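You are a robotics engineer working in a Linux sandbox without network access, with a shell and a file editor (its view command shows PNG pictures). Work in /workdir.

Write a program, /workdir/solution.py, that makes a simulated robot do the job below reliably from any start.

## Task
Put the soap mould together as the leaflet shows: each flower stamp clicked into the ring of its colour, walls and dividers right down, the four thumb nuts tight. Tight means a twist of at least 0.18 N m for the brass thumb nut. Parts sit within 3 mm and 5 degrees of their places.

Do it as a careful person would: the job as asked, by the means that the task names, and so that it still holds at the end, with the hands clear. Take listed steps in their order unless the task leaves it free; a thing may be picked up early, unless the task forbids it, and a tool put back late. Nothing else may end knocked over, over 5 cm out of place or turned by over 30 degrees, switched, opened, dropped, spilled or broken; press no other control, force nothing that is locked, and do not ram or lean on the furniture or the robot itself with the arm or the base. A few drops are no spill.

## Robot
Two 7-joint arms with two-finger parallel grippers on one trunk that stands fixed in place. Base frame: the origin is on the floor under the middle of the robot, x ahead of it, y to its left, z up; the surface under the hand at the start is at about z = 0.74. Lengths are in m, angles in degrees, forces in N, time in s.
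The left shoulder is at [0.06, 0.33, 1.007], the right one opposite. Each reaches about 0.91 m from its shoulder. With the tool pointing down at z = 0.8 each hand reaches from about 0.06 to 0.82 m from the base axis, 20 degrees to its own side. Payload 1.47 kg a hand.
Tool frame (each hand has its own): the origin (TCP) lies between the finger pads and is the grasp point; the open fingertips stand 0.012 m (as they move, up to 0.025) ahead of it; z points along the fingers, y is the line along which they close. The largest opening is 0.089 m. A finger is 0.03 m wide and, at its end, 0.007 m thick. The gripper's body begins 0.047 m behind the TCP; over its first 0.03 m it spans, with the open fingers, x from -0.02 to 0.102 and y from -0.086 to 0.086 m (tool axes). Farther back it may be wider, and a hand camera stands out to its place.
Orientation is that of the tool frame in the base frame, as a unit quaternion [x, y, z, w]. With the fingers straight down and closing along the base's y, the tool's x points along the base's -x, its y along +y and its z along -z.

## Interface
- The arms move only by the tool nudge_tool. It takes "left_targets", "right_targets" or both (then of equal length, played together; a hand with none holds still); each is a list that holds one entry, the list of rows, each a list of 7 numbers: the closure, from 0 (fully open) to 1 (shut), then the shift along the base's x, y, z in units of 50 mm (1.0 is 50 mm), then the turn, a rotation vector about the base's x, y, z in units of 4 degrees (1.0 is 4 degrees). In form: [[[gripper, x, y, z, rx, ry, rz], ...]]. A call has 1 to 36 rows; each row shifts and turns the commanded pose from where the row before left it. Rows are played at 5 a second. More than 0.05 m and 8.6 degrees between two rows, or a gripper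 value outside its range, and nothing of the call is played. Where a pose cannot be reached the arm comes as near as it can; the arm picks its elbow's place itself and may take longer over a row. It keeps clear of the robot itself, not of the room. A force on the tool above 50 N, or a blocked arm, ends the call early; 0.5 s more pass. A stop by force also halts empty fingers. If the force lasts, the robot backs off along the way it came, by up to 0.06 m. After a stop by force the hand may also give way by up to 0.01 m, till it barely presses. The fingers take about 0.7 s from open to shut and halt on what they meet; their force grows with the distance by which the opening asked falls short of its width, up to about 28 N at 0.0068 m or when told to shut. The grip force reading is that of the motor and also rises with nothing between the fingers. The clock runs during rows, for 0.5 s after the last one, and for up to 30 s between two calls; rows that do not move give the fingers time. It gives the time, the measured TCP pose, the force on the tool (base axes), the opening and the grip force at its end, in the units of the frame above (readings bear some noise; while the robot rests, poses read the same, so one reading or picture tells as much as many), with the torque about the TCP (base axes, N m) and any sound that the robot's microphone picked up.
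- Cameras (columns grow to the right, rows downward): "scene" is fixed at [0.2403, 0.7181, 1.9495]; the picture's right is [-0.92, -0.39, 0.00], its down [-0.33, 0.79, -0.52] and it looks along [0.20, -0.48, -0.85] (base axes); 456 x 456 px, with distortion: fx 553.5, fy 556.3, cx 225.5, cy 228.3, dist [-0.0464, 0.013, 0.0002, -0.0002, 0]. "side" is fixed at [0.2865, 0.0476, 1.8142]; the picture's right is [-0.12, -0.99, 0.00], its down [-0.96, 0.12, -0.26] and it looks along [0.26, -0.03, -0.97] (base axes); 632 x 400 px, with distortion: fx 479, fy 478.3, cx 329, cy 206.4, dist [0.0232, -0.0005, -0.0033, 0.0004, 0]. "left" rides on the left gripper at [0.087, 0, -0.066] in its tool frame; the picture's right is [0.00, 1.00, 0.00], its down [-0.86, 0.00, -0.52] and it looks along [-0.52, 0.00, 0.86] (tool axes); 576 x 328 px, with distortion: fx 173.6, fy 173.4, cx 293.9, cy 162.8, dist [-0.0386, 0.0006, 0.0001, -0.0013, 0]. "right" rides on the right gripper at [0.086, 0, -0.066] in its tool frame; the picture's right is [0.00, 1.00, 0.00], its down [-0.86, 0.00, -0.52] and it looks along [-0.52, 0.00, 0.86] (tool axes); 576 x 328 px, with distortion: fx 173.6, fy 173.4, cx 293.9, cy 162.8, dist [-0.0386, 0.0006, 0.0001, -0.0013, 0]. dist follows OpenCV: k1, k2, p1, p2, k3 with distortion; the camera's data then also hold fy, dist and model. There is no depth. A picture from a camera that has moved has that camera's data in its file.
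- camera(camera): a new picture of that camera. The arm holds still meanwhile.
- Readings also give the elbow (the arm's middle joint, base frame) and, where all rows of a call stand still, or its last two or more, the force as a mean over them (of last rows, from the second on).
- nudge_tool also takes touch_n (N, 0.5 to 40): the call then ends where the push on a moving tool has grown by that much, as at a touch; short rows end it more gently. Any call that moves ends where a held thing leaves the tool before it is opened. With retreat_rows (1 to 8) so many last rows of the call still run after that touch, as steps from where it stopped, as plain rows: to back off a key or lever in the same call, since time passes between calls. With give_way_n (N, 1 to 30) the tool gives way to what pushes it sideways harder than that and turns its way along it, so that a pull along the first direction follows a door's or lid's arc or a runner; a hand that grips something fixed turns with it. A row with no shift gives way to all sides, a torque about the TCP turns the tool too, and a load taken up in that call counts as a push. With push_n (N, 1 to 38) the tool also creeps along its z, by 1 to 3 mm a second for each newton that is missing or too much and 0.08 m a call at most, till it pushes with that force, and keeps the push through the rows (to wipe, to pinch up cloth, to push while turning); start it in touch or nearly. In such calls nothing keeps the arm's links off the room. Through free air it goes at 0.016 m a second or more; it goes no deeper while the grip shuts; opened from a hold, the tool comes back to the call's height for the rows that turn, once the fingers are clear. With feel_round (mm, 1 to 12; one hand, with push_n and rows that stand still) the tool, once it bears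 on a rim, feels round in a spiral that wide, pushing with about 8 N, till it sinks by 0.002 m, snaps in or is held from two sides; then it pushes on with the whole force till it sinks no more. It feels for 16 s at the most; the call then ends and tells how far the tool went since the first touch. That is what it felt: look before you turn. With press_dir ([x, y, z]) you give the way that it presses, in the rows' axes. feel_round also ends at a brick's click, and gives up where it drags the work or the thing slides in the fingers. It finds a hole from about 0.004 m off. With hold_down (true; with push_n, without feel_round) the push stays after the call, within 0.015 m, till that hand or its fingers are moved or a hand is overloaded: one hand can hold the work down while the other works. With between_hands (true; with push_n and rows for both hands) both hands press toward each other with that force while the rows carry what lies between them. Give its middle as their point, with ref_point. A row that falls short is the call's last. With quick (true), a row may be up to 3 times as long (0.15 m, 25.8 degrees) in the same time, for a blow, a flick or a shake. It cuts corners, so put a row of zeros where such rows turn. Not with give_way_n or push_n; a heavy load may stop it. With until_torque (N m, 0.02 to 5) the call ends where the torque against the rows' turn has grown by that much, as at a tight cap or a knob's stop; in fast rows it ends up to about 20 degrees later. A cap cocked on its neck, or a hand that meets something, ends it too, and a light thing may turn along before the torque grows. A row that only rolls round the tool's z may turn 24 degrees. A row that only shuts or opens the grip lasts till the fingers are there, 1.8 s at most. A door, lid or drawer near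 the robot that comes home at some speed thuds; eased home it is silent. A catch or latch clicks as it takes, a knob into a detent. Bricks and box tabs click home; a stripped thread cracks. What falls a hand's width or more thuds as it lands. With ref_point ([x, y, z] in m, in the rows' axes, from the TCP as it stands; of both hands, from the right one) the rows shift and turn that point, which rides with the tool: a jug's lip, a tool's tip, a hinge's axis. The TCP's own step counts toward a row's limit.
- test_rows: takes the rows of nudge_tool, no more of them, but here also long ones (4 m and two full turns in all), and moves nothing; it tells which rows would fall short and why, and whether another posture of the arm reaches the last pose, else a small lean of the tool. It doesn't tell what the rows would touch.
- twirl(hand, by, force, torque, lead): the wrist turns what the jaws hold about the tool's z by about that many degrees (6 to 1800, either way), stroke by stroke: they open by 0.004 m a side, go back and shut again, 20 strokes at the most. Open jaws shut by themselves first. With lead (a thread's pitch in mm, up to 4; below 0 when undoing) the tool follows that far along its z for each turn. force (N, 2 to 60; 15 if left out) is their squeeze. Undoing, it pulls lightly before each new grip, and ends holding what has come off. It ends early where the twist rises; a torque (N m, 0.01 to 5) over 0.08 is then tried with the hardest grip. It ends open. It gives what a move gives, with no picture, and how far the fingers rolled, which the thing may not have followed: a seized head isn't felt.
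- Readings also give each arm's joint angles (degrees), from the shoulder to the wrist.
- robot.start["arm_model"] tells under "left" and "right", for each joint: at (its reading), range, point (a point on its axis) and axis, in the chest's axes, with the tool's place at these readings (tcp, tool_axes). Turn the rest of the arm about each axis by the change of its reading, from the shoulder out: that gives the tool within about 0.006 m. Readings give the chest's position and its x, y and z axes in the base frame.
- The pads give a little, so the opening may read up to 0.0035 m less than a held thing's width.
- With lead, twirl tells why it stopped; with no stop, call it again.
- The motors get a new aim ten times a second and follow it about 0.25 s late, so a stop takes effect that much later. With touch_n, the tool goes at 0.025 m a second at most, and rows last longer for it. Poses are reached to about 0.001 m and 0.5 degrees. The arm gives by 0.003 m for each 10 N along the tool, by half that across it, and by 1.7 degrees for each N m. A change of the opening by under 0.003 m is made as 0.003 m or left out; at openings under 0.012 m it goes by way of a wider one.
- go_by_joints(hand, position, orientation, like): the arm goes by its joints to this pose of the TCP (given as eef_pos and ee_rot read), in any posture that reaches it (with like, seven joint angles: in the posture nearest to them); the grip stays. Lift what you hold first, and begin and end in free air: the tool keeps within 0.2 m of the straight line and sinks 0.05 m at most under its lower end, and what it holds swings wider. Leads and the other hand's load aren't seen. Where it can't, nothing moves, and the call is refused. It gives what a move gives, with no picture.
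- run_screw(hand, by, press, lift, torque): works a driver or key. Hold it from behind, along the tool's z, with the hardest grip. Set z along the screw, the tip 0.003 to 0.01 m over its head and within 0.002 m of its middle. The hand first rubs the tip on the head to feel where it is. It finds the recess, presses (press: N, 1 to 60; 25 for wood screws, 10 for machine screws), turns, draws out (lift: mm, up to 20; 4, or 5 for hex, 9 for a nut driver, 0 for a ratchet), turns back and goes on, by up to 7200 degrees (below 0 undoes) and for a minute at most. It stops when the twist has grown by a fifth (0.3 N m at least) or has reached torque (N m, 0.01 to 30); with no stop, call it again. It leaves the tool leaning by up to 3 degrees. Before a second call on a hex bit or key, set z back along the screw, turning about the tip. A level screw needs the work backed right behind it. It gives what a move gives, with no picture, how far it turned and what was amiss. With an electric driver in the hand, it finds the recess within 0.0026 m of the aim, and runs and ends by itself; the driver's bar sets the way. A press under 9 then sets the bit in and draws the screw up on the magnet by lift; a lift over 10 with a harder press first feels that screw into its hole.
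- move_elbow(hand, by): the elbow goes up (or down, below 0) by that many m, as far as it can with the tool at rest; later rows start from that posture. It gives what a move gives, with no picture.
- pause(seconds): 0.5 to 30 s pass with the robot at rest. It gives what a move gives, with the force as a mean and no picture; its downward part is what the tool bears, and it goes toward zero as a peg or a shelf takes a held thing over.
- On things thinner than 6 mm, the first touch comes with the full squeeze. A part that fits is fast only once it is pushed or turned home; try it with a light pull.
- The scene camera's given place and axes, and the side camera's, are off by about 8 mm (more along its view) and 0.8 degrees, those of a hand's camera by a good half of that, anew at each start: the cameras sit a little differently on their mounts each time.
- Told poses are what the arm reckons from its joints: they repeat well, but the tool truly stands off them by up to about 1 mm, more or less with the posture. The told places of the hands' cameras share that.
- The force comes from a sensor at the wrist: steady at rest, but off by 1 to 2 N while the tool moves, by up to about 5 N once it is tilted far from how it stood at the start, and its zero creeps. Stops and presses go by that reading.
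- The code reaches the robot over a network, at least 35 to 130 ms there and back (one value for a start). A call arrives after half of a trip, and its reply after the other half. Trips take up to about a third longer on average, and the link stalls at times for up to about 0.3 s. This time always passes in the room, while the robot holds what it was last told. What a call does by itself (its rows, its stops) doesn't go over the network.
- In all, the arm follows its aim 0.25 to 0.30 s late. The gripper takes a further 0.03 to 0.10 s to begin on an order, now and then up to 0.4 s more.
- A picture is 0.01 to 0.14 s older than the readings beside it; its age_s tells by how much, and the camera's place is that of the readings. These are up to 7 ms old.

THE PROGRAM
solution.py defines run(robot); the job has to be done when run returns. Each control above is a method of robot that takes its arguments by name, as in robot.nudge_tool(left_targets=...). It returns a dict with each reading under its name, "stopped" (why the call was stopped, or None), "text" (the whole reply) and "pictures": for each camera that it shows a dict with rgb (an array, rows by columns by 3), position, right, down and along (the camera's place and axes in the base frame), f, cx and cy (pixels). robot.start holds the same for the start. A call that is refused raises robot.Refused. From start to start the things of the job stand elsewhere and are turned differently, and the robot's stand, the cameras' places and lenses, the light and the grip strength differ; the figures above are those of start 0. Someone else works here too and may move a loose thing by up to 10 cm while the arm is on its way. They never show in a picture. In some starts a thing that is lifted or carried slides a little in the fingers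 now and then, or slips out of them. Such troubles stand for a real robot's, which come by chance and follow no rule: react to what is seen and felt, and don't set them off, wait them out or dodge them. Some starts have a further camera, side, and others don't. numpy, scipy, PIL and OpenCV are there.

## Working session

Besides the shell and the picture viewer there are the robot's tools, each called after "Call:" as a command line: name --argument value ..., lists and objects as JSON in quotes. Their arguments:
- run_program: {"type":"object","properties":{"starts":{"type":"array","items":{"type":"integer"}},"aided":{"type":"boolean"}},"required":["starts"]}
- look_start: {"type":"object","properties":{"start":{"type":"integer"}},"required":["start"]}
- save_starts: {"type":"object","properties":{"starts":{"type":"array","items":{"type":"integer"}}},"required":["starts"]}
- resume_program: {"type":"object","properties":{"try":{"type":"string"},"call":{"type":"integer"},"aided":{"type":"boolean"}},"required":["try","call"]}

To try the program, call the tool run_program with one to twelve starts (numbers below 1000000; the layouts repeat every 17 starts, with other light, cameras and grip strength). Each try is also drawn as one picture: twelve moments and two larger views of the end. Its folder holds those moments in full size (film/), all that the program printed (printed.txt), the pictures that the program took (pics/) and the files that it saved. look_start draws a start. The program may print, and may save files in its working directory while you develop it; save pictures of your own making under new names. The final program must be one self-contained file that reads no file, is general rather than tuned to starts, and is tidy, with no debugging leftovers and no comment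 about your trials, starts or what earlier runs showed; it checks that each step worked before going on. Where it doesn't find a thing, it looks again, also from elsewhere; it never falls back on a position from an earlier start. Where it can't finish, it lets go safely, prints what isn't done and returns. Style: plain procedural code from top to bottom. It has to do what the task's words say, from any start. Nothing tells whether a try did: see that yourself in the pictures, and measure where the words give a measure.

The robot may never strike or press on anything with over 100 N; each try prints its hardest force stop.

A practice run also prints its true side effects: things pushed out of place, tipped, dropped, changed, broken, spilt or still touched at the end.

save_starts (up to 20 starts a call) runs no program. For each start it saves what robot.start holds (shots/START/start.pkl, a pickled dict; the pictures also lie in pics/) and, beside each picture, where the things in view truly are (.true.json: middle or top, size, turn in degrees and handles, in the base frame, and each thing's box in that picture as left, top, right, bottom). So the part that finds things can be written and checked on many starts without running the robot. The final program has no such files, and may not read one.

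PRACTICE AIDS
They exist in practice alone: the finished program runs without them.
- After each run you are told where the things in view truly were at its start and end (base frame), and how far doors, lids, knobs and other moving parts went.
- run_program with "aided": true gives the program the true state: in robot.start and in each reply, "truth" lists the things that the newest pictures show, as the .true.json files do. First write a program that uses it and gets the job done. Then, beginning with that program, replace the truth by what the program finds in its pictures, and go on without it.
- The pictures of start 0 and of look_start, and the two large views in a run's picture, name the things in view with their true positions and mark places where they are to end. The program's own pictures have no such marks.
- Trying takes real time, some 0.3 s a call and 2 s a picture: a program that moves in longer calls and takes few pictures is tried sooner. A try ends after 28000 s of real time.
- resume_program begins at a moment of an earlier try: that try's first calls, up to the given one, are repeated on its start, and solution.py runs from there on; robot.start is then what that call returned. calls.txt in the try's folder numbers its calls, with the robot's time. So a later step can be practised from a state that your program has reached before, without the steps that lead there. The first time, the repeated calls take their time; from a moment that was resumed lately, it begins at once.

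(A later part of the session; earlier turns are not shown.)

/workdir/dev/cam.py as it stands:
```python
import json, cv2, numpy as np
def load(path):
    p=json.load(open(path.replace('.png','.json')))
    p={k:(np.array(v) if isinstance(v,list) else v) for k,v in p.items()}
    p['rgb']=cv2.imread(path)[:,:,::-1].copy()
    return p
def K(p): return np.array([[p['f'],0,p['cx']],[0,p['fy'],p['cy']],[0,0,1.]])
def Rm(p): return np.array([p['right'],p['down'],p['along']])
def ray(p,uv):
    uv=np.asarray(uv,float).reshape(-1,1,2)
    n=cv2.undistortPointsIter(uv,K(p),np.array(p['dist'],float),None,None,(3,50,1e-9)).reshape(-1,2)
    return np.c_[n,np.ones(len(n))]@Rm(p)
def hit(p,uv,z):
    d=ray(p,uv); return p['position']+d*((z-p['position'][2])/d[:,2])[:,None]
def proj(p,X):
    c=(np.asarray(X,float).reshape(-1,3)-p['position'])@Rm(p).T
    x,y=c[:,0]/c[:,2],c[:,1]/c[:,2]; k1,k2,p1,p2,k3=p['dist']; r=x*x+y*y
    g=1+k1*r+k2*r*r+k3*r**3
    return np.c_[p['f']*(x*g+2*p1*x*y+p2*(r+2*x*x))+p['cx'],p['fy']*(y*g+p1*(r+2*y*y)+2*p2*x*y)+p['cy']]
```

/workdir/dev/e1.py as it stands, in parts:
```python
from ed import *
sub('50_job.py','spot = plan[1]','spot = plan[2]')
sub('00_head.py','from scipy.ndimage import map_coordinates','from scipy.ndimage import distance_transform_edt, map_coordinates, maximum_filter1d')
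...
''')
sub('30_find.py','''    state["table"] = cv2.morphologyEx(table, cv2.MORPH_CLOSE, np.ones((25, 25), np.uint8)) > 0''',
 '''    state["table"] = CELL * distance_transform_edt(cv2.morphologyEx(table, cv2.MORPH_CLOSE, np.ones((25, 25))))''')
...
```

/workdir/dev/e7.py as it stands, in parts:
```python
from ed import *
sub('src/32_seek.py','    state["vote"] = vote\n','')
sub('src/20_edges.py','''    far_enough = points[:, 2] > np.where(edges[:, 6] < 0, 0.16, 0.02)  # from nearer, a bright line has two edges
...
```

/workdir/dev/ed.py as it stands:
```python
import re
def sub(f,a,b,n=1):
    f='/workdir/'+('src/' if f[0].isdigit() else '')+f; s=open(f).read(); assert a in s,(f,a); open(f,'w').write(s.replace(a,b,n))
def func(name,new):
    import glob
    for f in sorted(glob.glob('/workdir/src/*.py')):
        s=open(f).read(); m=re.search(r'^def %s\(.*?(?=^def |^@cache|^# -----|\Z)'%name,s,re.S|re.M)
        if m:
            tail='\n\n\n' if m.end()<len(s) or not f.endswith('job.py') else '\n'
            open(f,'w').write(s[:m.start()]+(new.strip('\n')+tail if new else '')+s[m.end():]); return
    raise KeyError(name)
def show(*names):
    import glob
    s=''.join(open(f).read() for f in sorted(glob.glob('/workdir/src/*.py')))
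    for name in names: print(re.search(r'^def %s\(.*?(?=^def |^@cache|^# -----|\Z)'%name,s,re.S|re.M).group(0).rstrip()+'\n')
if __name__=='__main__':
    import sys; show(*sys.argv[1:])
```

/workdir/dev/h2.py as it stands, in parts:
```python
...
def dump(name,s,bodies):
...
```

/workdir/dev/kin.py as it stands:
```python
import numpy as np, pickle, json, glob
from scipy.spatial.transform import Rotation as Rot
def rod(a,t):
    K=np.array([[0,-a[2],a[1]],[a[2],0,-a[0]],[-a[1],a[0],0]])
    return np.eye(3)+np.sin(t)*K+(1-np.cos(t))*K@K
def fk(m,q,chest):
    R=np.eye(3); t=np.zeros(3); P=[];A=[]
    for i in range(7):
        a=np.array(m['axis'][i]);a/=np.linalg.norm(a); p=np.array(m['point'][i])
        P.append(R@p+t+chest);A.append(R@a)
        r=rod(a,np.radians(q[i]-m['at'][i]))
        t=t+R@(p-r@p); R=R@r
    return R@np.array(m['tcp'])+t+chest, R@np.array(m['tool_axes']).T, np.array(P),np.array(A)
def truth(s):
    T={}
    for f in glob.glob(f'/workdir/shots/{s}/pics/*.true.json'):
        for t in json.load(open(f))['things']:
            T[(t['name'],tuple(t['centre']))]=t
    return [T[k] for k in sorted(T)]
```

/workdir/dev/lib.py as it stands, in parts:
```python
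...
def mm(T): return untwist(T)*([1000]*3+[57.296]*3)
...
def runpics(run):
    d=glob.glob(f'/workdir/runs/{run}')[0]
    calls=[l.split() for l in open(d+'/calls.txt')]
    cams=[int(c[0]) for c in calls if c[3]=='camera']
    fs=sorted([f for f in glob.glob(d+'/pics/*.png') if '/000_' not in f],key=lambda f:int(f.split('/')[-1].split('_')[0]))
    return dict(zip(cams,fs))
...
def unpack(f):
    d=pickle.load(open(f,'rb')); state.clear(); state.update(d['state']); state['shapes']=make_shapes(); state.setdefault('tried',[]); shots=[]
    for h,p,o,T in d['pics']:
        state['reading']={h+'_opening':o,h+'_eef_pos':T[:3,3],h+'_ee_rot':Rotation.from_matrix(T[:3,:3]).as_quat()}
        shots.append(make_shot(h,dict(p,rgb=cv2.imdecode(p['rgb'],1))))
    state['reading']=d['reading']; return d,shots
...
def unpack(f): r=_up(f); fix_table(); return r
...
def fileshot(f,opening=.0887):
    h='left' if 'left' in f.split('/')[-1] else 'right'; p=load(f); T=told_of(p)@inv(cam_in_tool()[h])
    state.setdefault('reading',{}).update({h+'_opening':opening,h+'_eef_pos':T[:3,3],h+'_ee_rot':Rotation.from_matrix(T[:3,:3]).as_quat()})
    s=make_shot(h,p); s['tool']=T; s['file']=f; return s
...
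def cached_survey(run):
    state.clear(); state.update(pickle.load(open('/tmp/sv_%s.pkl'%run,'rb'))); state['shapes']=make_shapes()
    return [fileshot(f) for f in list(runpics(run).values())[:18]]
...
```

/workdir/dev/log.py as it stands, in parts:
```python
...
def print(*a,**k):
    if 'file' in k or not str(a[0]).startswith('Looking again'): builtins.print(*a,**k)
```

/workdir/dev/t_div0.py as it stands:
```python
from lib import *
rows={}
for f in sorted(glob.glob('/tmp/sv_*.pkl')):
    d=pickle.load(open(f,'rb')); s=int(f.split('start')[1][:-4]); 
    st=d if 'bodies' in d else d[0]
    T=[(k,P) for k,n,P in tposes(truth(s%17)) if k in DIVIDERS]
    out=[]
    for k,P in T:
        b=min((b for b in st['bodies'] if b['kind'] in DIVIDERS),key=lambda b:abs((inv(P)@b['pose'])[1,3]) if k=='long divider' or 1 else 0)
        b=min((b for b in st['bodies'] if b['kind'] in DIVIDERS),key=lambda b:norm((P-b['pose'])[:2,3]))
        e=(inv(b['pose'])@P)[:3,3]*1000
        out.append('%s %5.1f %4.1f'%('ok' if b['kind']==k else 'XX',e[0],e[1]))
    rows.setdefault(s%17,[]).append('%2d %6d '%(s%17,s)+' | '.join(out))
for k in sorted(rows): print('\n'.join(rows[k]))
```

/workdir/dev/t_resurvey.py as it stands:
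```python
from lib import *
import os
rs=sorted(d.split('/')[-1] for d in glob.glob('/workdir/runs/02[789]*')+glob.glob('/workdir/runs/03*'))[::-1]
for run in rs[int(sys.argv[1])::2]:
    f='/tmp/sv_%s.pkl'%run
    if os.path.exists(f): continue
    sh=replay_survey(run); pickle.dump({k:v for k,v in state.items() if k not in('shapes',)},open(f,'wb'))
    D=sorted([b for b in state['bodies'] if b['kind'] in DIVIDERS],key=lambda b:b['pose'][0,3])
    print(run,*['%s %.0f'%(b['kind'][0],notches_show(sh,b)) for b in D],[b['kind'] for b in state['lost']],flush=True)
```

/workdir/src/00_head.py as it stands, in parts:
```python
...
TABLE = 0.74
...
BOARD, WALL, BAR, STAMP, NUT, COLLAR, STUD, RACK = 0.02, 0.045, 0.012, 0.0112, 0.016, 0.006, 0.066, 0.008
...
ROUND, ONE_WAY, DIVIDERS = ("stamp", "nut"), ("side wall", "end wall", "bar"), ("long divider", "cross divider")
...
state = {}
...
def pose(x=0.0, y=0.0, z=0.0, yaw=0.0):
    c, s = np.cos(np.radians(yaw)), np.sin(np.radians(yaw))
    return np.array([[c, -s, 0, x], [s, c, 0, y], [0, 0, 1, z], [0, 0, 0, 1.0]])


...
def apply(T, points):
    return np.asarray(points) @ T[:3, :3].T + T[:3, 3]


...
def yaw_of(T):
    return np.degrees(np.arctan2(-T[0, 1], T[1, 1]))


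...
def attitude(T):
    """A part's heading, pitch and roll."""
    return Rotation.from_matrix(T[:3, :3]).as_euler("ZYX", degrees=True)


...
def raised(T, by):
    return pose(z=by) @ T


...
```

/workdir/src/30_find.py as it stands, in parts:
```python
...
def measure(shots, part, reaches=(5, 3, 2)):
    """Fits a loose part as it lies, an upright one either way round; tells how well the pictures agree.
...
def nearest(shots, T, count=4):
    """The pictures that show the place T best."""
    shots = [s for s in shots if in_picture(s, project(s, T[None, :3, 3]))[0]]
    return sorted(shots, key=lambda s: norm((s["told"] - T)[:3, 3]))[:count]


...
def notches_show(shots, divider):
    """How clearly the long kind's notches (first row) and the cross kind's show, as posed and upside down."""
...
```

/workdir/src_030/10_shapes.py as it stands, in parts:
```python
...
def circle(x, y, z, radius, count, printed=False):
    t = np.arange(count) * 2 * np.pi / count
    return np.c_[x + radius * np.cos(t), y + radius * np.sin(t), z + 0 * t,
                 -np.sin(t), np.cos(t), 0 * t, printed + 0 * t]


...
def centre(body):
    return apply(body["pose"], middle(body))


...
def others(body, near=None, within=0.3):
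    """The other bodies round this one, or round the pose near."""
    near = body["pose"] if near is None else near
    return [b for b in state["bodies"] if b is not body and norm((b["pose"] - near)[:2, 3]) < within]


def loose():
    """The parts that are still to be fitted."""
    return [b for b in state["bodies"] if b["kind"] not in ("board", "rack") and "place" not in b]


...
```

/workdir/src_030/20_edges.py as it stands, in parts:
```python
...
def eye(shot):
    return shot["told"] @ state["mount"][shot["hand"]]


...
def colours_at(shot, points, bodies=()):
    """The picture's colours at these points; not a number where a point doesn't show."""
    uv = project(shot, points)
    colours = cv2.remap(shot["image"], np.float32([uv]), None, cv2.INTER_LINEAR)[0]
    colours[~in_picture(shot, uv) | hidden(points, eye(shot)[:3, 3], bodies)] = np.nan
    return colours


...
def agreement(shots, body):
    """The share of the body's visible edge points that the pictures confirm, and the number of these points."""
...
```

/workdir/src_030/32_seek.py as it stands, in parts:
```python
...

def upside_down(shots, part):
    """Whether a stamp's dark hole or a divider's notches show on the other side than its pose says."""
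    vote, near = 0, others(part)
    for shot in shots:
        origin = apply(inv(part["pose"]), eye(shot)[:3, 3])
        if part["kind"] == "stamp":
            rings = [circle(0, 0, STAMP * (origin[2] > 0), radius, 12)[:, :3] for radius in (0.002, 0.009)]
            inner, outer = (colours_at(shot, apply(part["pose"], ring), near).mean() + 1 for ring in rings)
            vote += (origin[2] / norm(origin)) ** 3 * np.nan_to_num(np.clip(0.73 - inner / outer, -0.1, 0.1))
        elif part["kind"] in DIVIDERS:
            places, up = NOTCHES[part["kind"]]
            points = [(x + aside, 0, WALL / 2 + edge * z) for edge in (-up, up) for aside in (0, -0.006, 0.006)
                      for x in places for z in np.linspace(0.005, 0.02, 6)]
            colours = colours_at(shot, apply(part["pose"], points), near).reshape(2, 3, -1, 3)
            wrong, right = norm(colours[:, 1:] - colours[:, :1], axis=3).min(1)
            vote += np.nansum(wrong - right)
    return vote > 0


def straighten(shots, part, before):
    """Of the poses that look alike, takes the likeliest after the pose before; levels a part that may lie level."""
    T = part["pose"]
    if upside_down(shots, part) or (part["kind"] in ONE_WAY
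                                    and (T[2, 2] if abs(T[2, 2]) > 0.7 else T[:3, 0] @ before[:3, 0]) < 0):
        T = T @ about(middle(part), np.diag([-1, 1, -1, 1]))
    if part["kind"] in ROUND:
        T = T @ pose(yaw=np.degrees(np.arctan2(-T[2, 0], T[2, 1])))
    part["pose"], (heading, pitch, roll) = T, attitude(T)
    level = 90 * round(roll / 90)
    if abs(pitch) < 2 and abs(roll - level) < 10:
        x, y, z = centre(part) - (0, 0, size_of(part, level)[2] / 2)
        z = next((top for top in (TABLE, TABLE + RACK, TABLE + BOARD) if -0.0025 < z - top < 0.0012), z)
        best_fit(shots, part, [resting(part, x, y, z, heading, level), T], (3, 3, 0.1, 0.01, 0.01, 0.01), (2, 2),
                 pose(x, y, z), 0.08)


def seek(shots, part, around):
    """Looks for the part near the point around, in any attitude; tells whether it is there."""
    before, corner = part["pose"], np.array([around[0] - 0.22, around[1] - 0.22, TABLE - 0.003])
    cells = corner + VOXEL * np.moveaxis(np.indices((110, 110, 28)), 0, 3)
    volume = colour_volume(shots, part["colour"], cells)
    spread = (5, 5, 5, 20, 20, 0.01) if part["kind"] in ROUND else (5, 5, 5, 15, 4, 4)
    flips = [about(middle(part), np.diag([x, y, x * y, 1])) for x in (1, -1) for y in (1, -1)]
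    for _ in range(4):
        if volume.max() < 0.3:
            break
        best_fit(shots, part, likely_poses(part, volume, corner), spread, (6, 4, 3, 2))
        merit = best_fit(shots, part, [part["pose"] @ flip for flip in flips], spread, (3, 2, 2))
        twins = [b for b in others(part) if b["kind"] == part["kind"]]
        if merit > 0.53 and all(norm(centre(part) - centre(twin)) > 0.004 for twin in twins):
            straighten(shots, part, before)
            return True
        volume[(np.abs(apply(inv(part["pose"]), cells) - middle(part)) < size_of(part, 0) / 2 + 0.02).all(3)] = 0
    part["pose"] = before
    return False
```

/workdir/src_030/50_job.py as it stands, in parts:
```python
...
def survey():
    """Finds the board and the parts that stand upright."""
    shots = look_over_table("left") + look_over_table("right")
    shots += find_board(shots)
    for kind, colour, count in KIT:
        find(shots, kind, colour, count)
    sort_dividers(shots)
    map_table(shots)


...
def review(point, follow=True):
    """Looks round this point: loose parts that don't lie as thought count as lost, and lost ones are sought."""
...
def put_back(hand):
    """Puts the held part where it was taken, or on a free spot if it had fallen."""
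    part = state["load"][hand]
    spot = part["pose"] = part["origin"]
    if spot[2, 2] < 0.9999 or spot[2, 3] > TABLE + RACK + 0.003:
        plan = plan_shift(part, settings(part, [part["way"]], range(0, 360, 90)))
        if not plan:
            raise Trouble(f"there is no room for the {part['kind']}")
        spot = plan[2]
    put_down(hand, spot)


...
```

```bash
cd /workdir/dev; cat t_review.py; python3 - <<'E'
from ed import *
func('sort_dividers','''
def name_divider(shots, divider):
    """Judges this divider by its notches; of all that are still to be fitted, the likeliest counts as the long one."""
    divider["longness"] = np.subtract(*notches_show(shots, divider).max(1))
    parts = sorted((p for p in loose() + state["lost"] if p["kind"] in DIVIDERS), key=lambda p: p.get("longness", 4))
    for part, kind in zip(parts, sorted(p["kind"] for p in parts)):
        part["kind"] = kind


def sort_dividers(shots):
    """Tells the long divider from the others, and puts the rack under them if all three are there."""
    dividers, lost = ([part for part in parts if part["kind"] in DIVIDERS] for parts in (loose(), state["lost"]))
    (dividers + lost)[0]["kind"] = "long divider"
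    for action, part in product((name_divider, measure), dividers):
        action(nearest(shots, part["pose"]), part)
    if not lost:
        x, y = np.mean([part["pose"][:2, 3] for part in dividers], 0)
        state["bodies"].append({"kind": "rack", "pose": pose(x, y, TABLE, yaw_of(dividers[0]["pose"]))})
''')
func('upside_down','''
def upside_down(shots, part):
    """Whether a divider's notches or a stamp's dark hole show on the other side than its pose says."""
    if part["kind"] in DIVIDERS:
        return notches_show(shots, part)[DIVIDERS.index(part["kind"])].argmax() == 1
    vote, near = 0, others(part)
    for shot in shots if part["kind"] == "stamp" else ():
        origin = apply(inv(part["pose"]), eye(shot)[:3, 3])
        rings = [circle(0, 0, STAMP * (origin[2] > 0), radius, 12)[:, :3] for radius in (0.002, 0.009)]
        inner, outer = (colours_at(shot, apply(part["pose"], ring), near).mean() + 1 for ring in rings)
        vote += (origin[2] / norm(origin)) ** 3 * np.nan_to_num(np.clip(0.73 - inner / outer, -0.1, 0.1))
    return vote > 0
''')
sub('32_seek.py','''twins = [b for b in others(part) if b["kind"] == part["kind"]]''','''twins = [b for b in others(part) if b["kind"] in (DIVIDERS if part["kind"] in DIVIDERS else [part["kind"]])]''')
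sub('32_seek.py','''            straighten(shots, part, before)''','''            if part["kind"] in DIVIDERS:
                name_divider(shots, part)
            straighten(shots, part, before)''')
sub('50_job.py','''            part["pose"] = before
            state["bodies"] =''','''            part["pose"] = before
            part.pop("longness", None)
            state["bodies"] =''')
E
cat > t_div7.py <<'E'
from lib import *
fs=[]
for f in sorted(glob.glob('/workdir/runs/0[23]*/round*.pkl')):
    d=pickle.load(open(f,'rb')); st=d['state']
    D=[b for b in st['bodies'] if b['kind'] in DIVIDERS and 'place' not in b and norm(b['pose'][:2,3]-d['point'][:2])<.15]+[b for b in st.get('lost',[]) if b['kind'] in DIVIDERS]
    if D: fs.append(f)
print(len(fs)); pickle.dump(fs,open('/tmp/divrounds.pkl','wb')); print([f[14:] for f in fs])
E
OMP_NUM_THREADS=1 python3 t_div7.py
```

```text
from lib import *
exec(open('log.py').read().split("def note")[0].split("import pickle")[1].split("\n",1)[1])
def Q(p): return '%s %s @%s %s'%(p['kind'],p.get('colour','')[:3],np.rint(centre(p)*1000).astype(int),np.rint(attitude(p['pose'])).astype(int))
def W(w): return '%s c%.1f g%s o%.0f'%(w['hand'],w['cost'],P(w['grip']),w['opening']*1000)+(' <= '+W(w['first']) if 'first' in w else '')
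for f in sys.argv[1:]:
    d,sh=unpack('/workdir/runs/'+f); review.__globals__["look_round"]=lambda p:sh
    if 'point' not in d: d['point']=centre(d['part']); state.update(lost=[d['part']],part=d['part'],random=np.random.default_rng(0),setbacks=0)
    t=time.process_time(); review(d['point'],False); p=state['part']
    print(f,[Q(b)+' %.2f'%agreement(sh,b)[0] for b in loose() if norm(centre(b)[:2]-d['point'][:2])<.15],'lost',[b['kind'] for b in state['lost']])
    a=plan_step([p]); what='fit'
    if not a: a=plan_rearranging(p); what='rearr'
    if not a: a=plan_making_room(p); what='room'
    print('      ',what,a and (Q(a[0]),W(a[1]),P(a[2])),'t%.0f'%(time.process_time()-t),flush=True)
98
['025_start121/round1031.pkl', '025_start121/round104.pkl', '025_start121/round1150.pkl', '025_start121/round1228.pkl', '025_start121/round1316.pkl', '025_start121/round1347.pkl', '025_start121/round1462.pkl', '025_start121/round251.pkl', '025_start121/round265.pkl', '025_start121/round280.pkl', '025_start121/round614.pkl', '025_start121/round652.pkl', '025_start121/round688.pkl', '025_start121/round779.pkl', '025_start121/round911.pkl', '025_start122/round149.pkl', '025_start122/round715.pkl', '025_start122/round744.pkl', '025_start122/round773.pkl', '025_start122/round802.pkl', '025_start122/round830.pkl', '025_start122/round858.pkl', '025_start122/round886.pkl', '025_start122/round915.pkl', '025_start124/round193.pkl', '025_start124/round266.pkl', '025_start124/round294.pkl', '025_start124/round322.pkl', '025_start124/round349.pkl', '025_start124/round377.pkl', '025_start124/round405.pkl', '025_start124/round433.pkl', '025_start124/round460.pkl', '025_start124/round486.pkl', '026_start122/round717.pkl', '026_start122/round777.pkl', '026_start122/round814.pkl', '026_start122/round850.pkl',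 '026_start122/round948.pkl', '027_start136/round551.pkl', '027_start136/round791.pkl', '027_start136/round863.pkl', '027_start136/round878.pkl', '027_start137/round127.pkl', '027_start137/round559.pkl', '027_start137/round634.pkl', '027_start141/round1055.pkl', '027_start141/round1127.pkl', '027_start141/round201.pkl', '027_start141/round670.pkl', '027_start142/round1003.pkl', '027_start142/round1031.pkl', '027_start142/round184.pkl', '027_start142/round218.pkl', '027_start142/round233.pkl', '027_start142/round270.pkl', '027_start142/round709.pkl', '027_start142/round797.pkl', '027_start142/round832.pkl', '027_start142/round861.pkl', '027_start142/round889.pkl', '027_start142/round918.pkl', '027_start142/round947.pkl', '027_start142/round975.pkl', '027_start143/round648.pkl', '027_start143/round734.pkl', '027_start145/round659.pkl', '027_start145/round673.pkl', '027_start145/round761.pkl', '027_start145/round776.pkl', '027_start148/round104.pkl', '027_start149/round546.pkl', '027_start149/round617.pkl', '027_start149/round650.pkl', '027_start149/round731.pkl', '027_start150/round123.pkl', '027_start150/round611.pkl', '027_start150/round686.pkl', '028_start174/round503.pkl', '028_start174/round613.pkl', '028_start174/round668.pkl', '028_start175/round233.pkl', '028_start176/round145.pkl', '028_start176/round618.pkl', '028_start177/round147.pkl', '028_start177/round721.pkl', '028_start180/round596.pkl', '029_start183/round503.pkl', '029_start184/round128.pkl', '029_start185/round527.pkl', '029_start194/round185.pkl', '029_start194/round714.pkl', '029_start197/round523.pkl', '030_start205/round646.pkl', '030_start209/round736.pkl', '030_start210/round688.pkl', '030_start211/round172.pkl', '030_start218/round126.pkl']
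```

```bash
cd /workdir/dev; python3 - <<'E'
from ed import *
sub('30_find.py','''    for action, part in product((name_divider, measure), dividers):
        action(nearest(shots, part["pose"]), part)
''','''    for part in dividers:
        name_divider(nearest(shots, part["pose"]), part)
    for part in dividers:
        measure(nearest(shots, part["pose"]), part)
''')
E
cat > t_div8.py <<'E'
from lib import *
G=review.__globals__
def Q(p): return '%s%s%s'%(p['kind'][0].upper(),np.rint(centre(p)*1000).astype(int),np.rint(attitude(p['pose'])[1:]).astype(int))
fs=[f for f in pickle.load(open('/tmp/divrounds.pkl','rb')) if f[14:17]>='026'][::-1]
def go(f,stress):
    d,sh=unpack(f); G['look_round']=lambda p:sh; pt=d['point']
    state['lost']=[p for p in state['lost'] if p['kind'] in DIVIDERS]
    for p in loose():
        if p['kind'] in DIVIDERS: p['longness']=25 if p['kind'][0]=='l' else -8
    if stress:
        D=[p for p in loose() if p['kind'] in DIVIDERS and norm(centre(p)[:2]-pt[:2])<.15]
        if len({p['kind'] for p in D+state['lost']})<2: return None
        for p in D: p['pose']=raised(p['pose'],.1)
    review(pt,False)
    D=sorted([p for p in loose() if p['kind'] in DIVIDERS and norm(centre(p)[:2]-pt[:2])<.2],key=lambda p:centre(p)[0])
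    return ' '.join(Q(p)+'%.2f'%agreement(sh,p)[0]+('' if p['longness'] in(25,-8) else '*%.0f'%p['longness'])+'(%.0f/%.0f)'%tuple(notches_show(sh,p)[DIVIDERS.index(p['kind'])]) for p in D)+' lost:'+''.join(p['kind'][0] for p in state['lost'])
for f in fs[int(sys.argv[1])::2]:
    o=f[14:-4].replace('_start','_').replace('round','')+' '+go(f,0); s=go(f,1)
    print(o+('\n      stress '+s if s else ''),flush=True)
E
export OMP_NUM_THREADS=1; timeout 570 python3 t_div8.py 0 > /tmp/a0 2>&1 & timeout 570 python3 t_div8.py 1 > /tmp/a1 2>&1; wait; cat /tmp/a0 /tmp/a1 | sed 's/\[ */[/g; s/  */ /g'
```

```text
030_218/126 L[646 275 771][0 0]0.78(16/3) C[703 281 770][0 0]0.90(12/4) C[761 287 770][0 0]0.80(11/3) lost:
030_210/688 C[579 258 746][-1 82]0.95*-90(93/4) lost:
030_205/646 C[680 312 770][0 -4]0.96*-10(13/3) lost:
029_194/714 C[719 292 770][0 0]0.98(9/3) C[776 310 770][0 0]0.99(11/2) lost:
029_185/527 C[578 370 771][0 0]0.92(26/3) C[637 375 770][0 0]0.92(19/3) lost:
029_183/503 C[672 280 770][0 3]0.92(30/4) C[719 315 770][0 4]0.91(15/4) lost:
028_177/721 C[720 295 770][0 0]0.93(10/3) C[777 310 771][0 0]0.95(14/4) lost:
028_176/618 C[538 -4 784][0 -158]0.74*-8(14/0) lost:
028_175/233 L[605 437 771][0 0]0.90(28/4) C[657 464 771][0 0]0.96(13/4) C[709 490 771][0 0]0.96(23/3) lost:
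 stress L[605 437 771][0 0]0.89*23(28/4) C[657 464 771][0 0]0.95*-8(13/4) C[709 490 771][0 0]0.96(23/3) lost:
028_174/613 C[615 433 771][0 0]0.93*-20(25/5) lost:
027_150/686 C[704 278 770][0 3]0.94*-10(14/4) C[760 286 771][0 0]0.96(16/4) lost:
027_150/123 L[647 274 770][0 0]0.93(22/4) C[705 280 770][0 0]0.98(16/4) C[763 278 770][0 0]0.79(6/4) lost:
027_149/650 C[530 -8 783][0 -180]0.88*-9(11/0) lost:
027_149/546 L[627 243 778][-7 3]0.91*31(35/3) C[670 279 770][0 0]0.99(19/4) C[716 313 770][0 0]0.98(16/5) lost:
 stress L[627 243 778][-7 3]0.91*31(35/3) C[670 279 770][0 0]0.99*-15(19/4) C[716 313 770][0 0]0.97*-12(16/5) lost:
027_145/776 C[493 116 793][36 -78]0.94*-89(93/4) lost:
027_145/673 L[535 164 754][8 -89]0.96(112/4) C[694 280 771][0 0]0.89(21/4) lost:
027_143/734 C[572 310 741][0 -90]0.97*-64(68/4) lost:
027_142/975 C[580 219 746][0 78]0.95(94/5) C[743 259 770][0 0]0.99(14/5) lost:
027_142/918 C[580 219 746][0 78]0.95(91/5) C[743 259 770][0 0]0.99(13/4) lost:
027_142/861 C[580 219 746][0 78]0.96(89/5) C[743 259 770][0 0]0.97(15/4) lost:
027_142/797 C[580 219 746][0 78]0.97*-83(87/4) C[744 259 771][0 0]0.34(11/7) lost:
027_142/270 L[630 280 771][0 0]0.92(39/4) C[688 270 770][0 0]0.92(19/4) lost:
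027_142/218 L[631 280 770][0 0]0.92(37/5) C[688 270 770][0 0]0.95(16/4) lost:
027_142/1031 C[580 219 746][0 78]0.96(82/5) C[743 259 770][0 0]0.94(13/4) lost:
027_141/670 L[604 438 770][0 0]0.93(22/3) C[656 464 771][0 0]0.83(10/4) lost:
027_141/1127 C[545 395 754][-7 86]0.96*-57(60/4) lost:n
027_137/634 C[626 332 771][0 0]0.92*-15(18/2) C[680 312 771][0 0]0.93(15/3) lost:
027_137/127 L[571 346 770][0 0]0.90(29/3) C[626 329 770][0 0]0.96(11/3) C[681 312 770][0 0]0.98(17/2) lost:
 stress L[571 346 770][0 0]0.91*26(29/3) C[626 329 770][0 0]0.97*-8(11/3) C[681 312 770][0 0]0.98(17/2) lost:
027_136/863 C[500 231 776][-24 84]0.95*-25(27/2) lost:
027_136/551 L[662 310 770][0 0]0.87(30/4) C[719 318 771][0 0]0.91(17/2) lost:
026_122/850 L[686 205 758][0 -66]0.88*90(93/5) C[701 380 763][0 0]0.96(16/4) C[763 240 770][0 0]0.93*-10(15/3) lost:
 stress L[686 205 758][0 66]0.88*92(94/5) C[701 380 763][0 0]0.96(16/4) C[763 240 770][0 0]0.93*-10(15/3) lost:
026_122/777 L[696 209 764][-5 71]0.94*92(95/5) C[701 380 763][0 0]0.96(11/3) C[775 239 770][0 0]0.94*-12(16/4) lost:
 stress L[696 209 764][5 -71]0.94*92(96/5) C[701 380 763][0 0]0.96(11/3) C[775 239 770][0 0]0.94*-12(16/4) lost:
030_211/172 L[660 298 771][0 0]0.93(37/5) C[718 304 771][0 0]0.95(21/5) lost:
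030_209/736 C[652 461 771][0 -4]0.87(16/3) C[704 487 770][0 -4]0.94(14/3) lost:
029_197/523 L[540 392 771][0 7]0.87(24/4) C[596 399 770][0 0]0.96(12/4) C[653 406 770][0 0]0.96(13/5) lost:
 stress L[540 392 771][0 7]0.87*20(24/4) C[596 399 770][0 0]0.96*-8(12/4) C[654 406 770][0 0]0.95*-9(13/5) lost:
029_194/185 L[661 297 770][0 0]0.90(22/4) C[720 296 770][0 0]0.63(5/6) lost:
029_184/128 L[647 274 771][0 0]0.86(27/3) C[704 280 771][0 0]0.94(22/3) C[762 286 771][0 0]0.97(26/3) lost:
 stress L[647 274 771][0 0]0.86*24(27/3) C[704 280 771][0 0]0.94*-16(21/3) C[762 286 771][0 0]0.97(26/3) lost:
028_180/596 L[541 390 770][0 -1]0.93(23/4) C[598 399 770][0 0]0.89(11/4) C[655 406 770][0 1]0.95(11/4) lost:
 stress L[541 390 770][0 0]0.90*13(23/4) C[598 399 770][0 0]0.89*-7(11/4) C[655 406 770][0 0]0.95*-5(10/4) lost:
028_177/147 L[662 297 770][0 0]0.90(35/4) C[720 295 770][0 0]0.79(8/3) C[777 311 770][0 0]0.90(14/3) lost:
028_176/145 L[631 281 770][0 0]0.91(30/3) C[688 270 770][0 0]0.98(16/3) C[745 260 770][0 0]0.95(17/4) lost:
 stress L[631 281 770][0 0]0.91*27(30/3) C[688 270 770][0 0]0.98*-12(16/3) C[745 260 770][0 0]0.95(17/4) lost:
028_174/668 C[614 434 771][0 0]0.94(32/5) lost:
028_174/503 L[500 415 771][0 0]0.92*18(28/5) C[558 422 770][0 0]0.93(16/4) C[615 430 771][0 0]0.96(18/5) lost:
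 stress L[500 415 771][0 0]0.92*17(28/5) C[558 422 770][0 0]0.93*-11(16/4) C[615 430 771][0 0]0.96*-13(17/6) lost:
027_150/611 L[646 273 771][0 0]0.92*27(30/3) C[704 280 771][0 0]0.95(15/4) C[762 286 771][0 0]0.98(19/3) lost:
 stress L[646 273 771][0 0]0.92*27(30/3) C[704 280 771][0 0]0.95*-11(15/4) C[762 286 771][0 0]0.98*-14(18/3) lost:
027_149/731 C[717 311 771][0 0]0.89*-20(25/3) lost:
027_149/617 C[535 -7 784][0 -160]0.70*-7(13/0) lost:
027_148/104 L[566 254 770][0 0]0.91(46/6) C[619 277 770][0 0]0.99(29/5) lost:
027_145/761 C[497 111 798][-36 78]0.75*0(5/5) lost:
027_145/659 L[535 164 754][8 -89]0.96*91(95/4) lost:n
027_143/648 L[609 285 741][0 90]0.95*57(63/4) C[719 303 771][0 0]0.98(21/5) lost:
 stress L[609 285 741][0 90]0.95*57(63/4) C[719 303 771][0 0]0.98*-13(21/5) lost:
027_142/947 C[580 219 746][0 78]0.95(87/5) C[743 259 770][0 0]0.97(14/5) lost:
027_142/889 C[580 219 746][0 78]0.94(96/5) C[743 259 770][0 0]0.94(12/5) lost:
027_142/832 C[580 219 746][0 78]0.95(85/5) lost:
027_142/709 L[607 284 761][0 -101]0.96*106(109/4) C[687 270 770][0 0]0.99(15/3) C[744 259 771][0 0]0.91(19/4) lost:
 stress L[607 284 761][0 -101]0.96*105(109/4) C[687 270 770][0 0]0.93*-12(14/3) C[744 259 770][0 0]0.88*-15(18/5) lost:
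027_142/233 L[631 280 770][0 0]0.88(34/4) C[688 270 770][0 0]0.90(16/4) lost:
027_142/184 L[631 280 770][0 0]0.90(37/4) C[687 270 770][0 1]0.93(19/4) C[745 260 770][0 0]0.84(22/3) lost:
 stress L[630 280 770][0 0]0.90*34(37/4) C[688 270 770][0 0]0.94*-14(19/4) C[745 260 770][0 0]0.84(22/3) lost:
027_142/1003 C[580 219 746][0 78]0.96(80/5) C[743 259 770][0 0]0.98(15/4) lost:
027_141/201 L[604 438 771][0 0]0.89(26/3) C[656 464 771][0 0]0.92(19/3) lost:
027_141/1055 L[605 439 771][0 3]0.87*17(21/4) C[656 464 771][0 0]0.88(16/3) C[708 490 771][0 0]0.94(12/3) lost:
 stress L[605 439 771][0 3]0.87*17(21/4) C[656 464 771][0 0]0.88*-13(16/3) C[708 490 771][0 0]0.94*-9(12/3) lost:
027_137/559 L[569 347 771][0 8]0.91*16(24/3) C[626 329 771][0 0]0.91(12/3) C[681 312 770][0 1]0.94(13/3) lost:
 stress L[569 347 771][0 8]0.91*16(24/3) C[626 329 771][0 0]0.92*-9(12/3) C[681 311 770][0 0]0.93*-10(13/3) lost:
027_136/878 C[500 231 776][-24 84]0.96(51/2) lost:
027_136/791 L[662 310 770][0 -3]0.92*25(28/3) C[718 319 770][0 0]0.98(9/5) C[776 328 770][0 0]0.96(13/3) lost:
 stress L[663 310 770][0 0]0.82*25(28/3) C[718 319 770][0 0]0.97*-6(9/5) C[776 328 770][0 0]0.97*-10(14/3) lost:
026_122/948 C[562 225 762][0 0]0.97*-11(15/4) lost:
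026_122/814 L[698 210 763][0 90]0.95*90(91/3) C[701 380 763][0 0]0.95(12/4) C[775 239 770][0 0]0.94(15/3) lost:
 stress L[698 210 763][0 90]0.95*90(91/3) C[701 380 763][0 0]0.95(12/4) C[775 239 770][0 0]0.93*-12(15/3) lost:
026_122/717 L[710 219 758][0 67]0.86*102(105/4) C[735 230 770][0 -8]0.97*-5(11/4) C[790 244 770][0 0]0.99(13/3) lost:
 stress L[710 221 758][0 67]0.67*90(94/3) C[735 230 770][0 8]0.98*-4(10/4) C[792 245 770][0 -7]0.89*-5(9/4) lost:
```

```bash
cd /workdir/dev; cat > t_div9.py <<'E'
from lib import *
def Q(p): return '%s%s%s %s'%(p['kind'][0].upper(),np.rint(centre(p)*1000).astype(int),np.rint(attitude(p['pose'])[1:]).astype(int),np.round(p.get('longness',np.nan)))
run='031_start85010'; cached_survey(run); P=runpics(run); state['random']=np.random.default_rng(0)
state['bodies']=[b for b in state['bodies'] if b['kind'] in DIVIDERS+('rack','nut','bar')]
for a,b in ((487,497),(501,511)):
    sh=[fileshot(P[n]) for n in sorted(P) if a<=n<=b]; review.__globals__['look_round']=lambda p:sh
    review(np.array([.54,.376]) if a==487 else np.array([.646,.402]),False); print([Q(p) for p in loose() if p['kind'] in DIVIDERS],state['lost'])
E
export OMP_NUM_THREADS=1; python3 t_div9.py
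mkdir -p /tmp/old_sv; mv /tmp/sv_*.pkl /tmp/old_sv/
sed -i 's/notches_show(sh,b)/b["longness"]/' t_resurvey.py
(timeout 560 python3 t_resurvey.py 0 > /tmp/a0 2>&1 & timeout 560 python3 t_resurvey.py 1 > /tmp/a1 2>&1; wait); cat /tmp/a0 /tmp/a1 | wc -l; tail -n 2 /tmp/a0
```

```text
['C[651 406 771][ 0 -4] nan', 'L[538 393 771][0 5] nan', 'C[593 398 770][ 0 -4] nan'] []
['C[651 406 771][ 0 -5] nan', 'L[539 393 771][0 5] nan', 'C[594 398 771][ 0 -5] nan'] []
60
027_start141 l 18 c -8 c -9 []
027_start137 l 28 c -6 c -6 []
```

```bash
cd /workdir/dev; export OMP_NUM_THREADS=1; cat /tmp/a0 /tmp/a1 | awk '{print $2,$4,$6,$8}' | sort | uniq -c; cat /tmp/a0 /tmp/a1 | awk '{print $3}' | sort -n | head -3;  python3 t_div0.py > /tmp/a; grep -c XX /tmp/a; awk '{m=0; for(i=4;i<=12;i+=4){v=$i<0?-$i:$i; if(v>m)m=v} if(m>2)print}' /tmp/a
cat > t_div10.py <<'E'
from lib import *
worst=0
for f in sorted(glob.glob('/tmp/sv_*.pkl')):
    a=pickle.load(open(f,'rb')); b=pickle.load(open(f.replace('/tmp/','/tmp/old_sv/'),'rb'))
    assert len(a['bodies'])==len(b['bodies']),f
    for p in a['bodies']:
        if p['kind'] in DIVIDERS:
            r=attitude(p['pose'])[2]
            if abs(r)>1.2: print(f,p['kind'],r)
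            continue
        if p['kind']=='rack': continue
        q=min((q for q in b['bodies'] if q['kind']==p['kind']),key=lambda q:norm((q['pose']-p['pose'])[:3,3]))
        worst=max(worst,abs(mm(inv(q['pose'])@p['pose'])).max())
print(worst)
E
python3 t_div10.py
```

```text
     60 l c c []
12
14
15
0
 0  51000 ok  -1.0  0.6 | ok  -4.1  1.2 | ok  -1.0  0.6
 1    171 ok  -2.1  0.5 | ok  -1.6 -0.4 | ok  -1.9  0.3
 6   3406 ok   1.1 -0.2 | ok   1.9  0.7 | ok   2.6  0.7
/tmp/sv_028_start177.pkl long divider 1.6454442936163907
/tmp/sv_031_start51000.pkl long divider 1.409048282435975
7.327471962526033e-12
```

```bash
cd /workdir/dev; python3 - <<'E'
from ed import *
sub('50_job.py','spot[2, 2] < 0.9999','spot[2, 2] < 0.98')
E
cd ..; dev/build.sh dev/log.py; awk 'length>120' src/*.py; cat dev/show.sh; python3 -c "
for s in (85010,231,248,228,235,236,227,234,221,222,226,225): print(s,s%17)"
```

```text
#!/bin/sh
# show.sh RUN : the main lines of each try's log
for d in /workdir/runs/$1*; do echo "##### $d"; grep -E "${2:-== (SHIFT|BOARD|PUT|HAND|DROP)|TROUBLE|seek|LOST \['}" $d/log.txt | sed 's/survey.*LOST/LOST/' | cut -c1-${3:-210}; tail -1 $d/printed.txt | cut -c1-200; done
85010 10
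231 10
248 10
228 7
235 14
236 15
227 6
234 13
221 0
222 1
226 5
225 4
```

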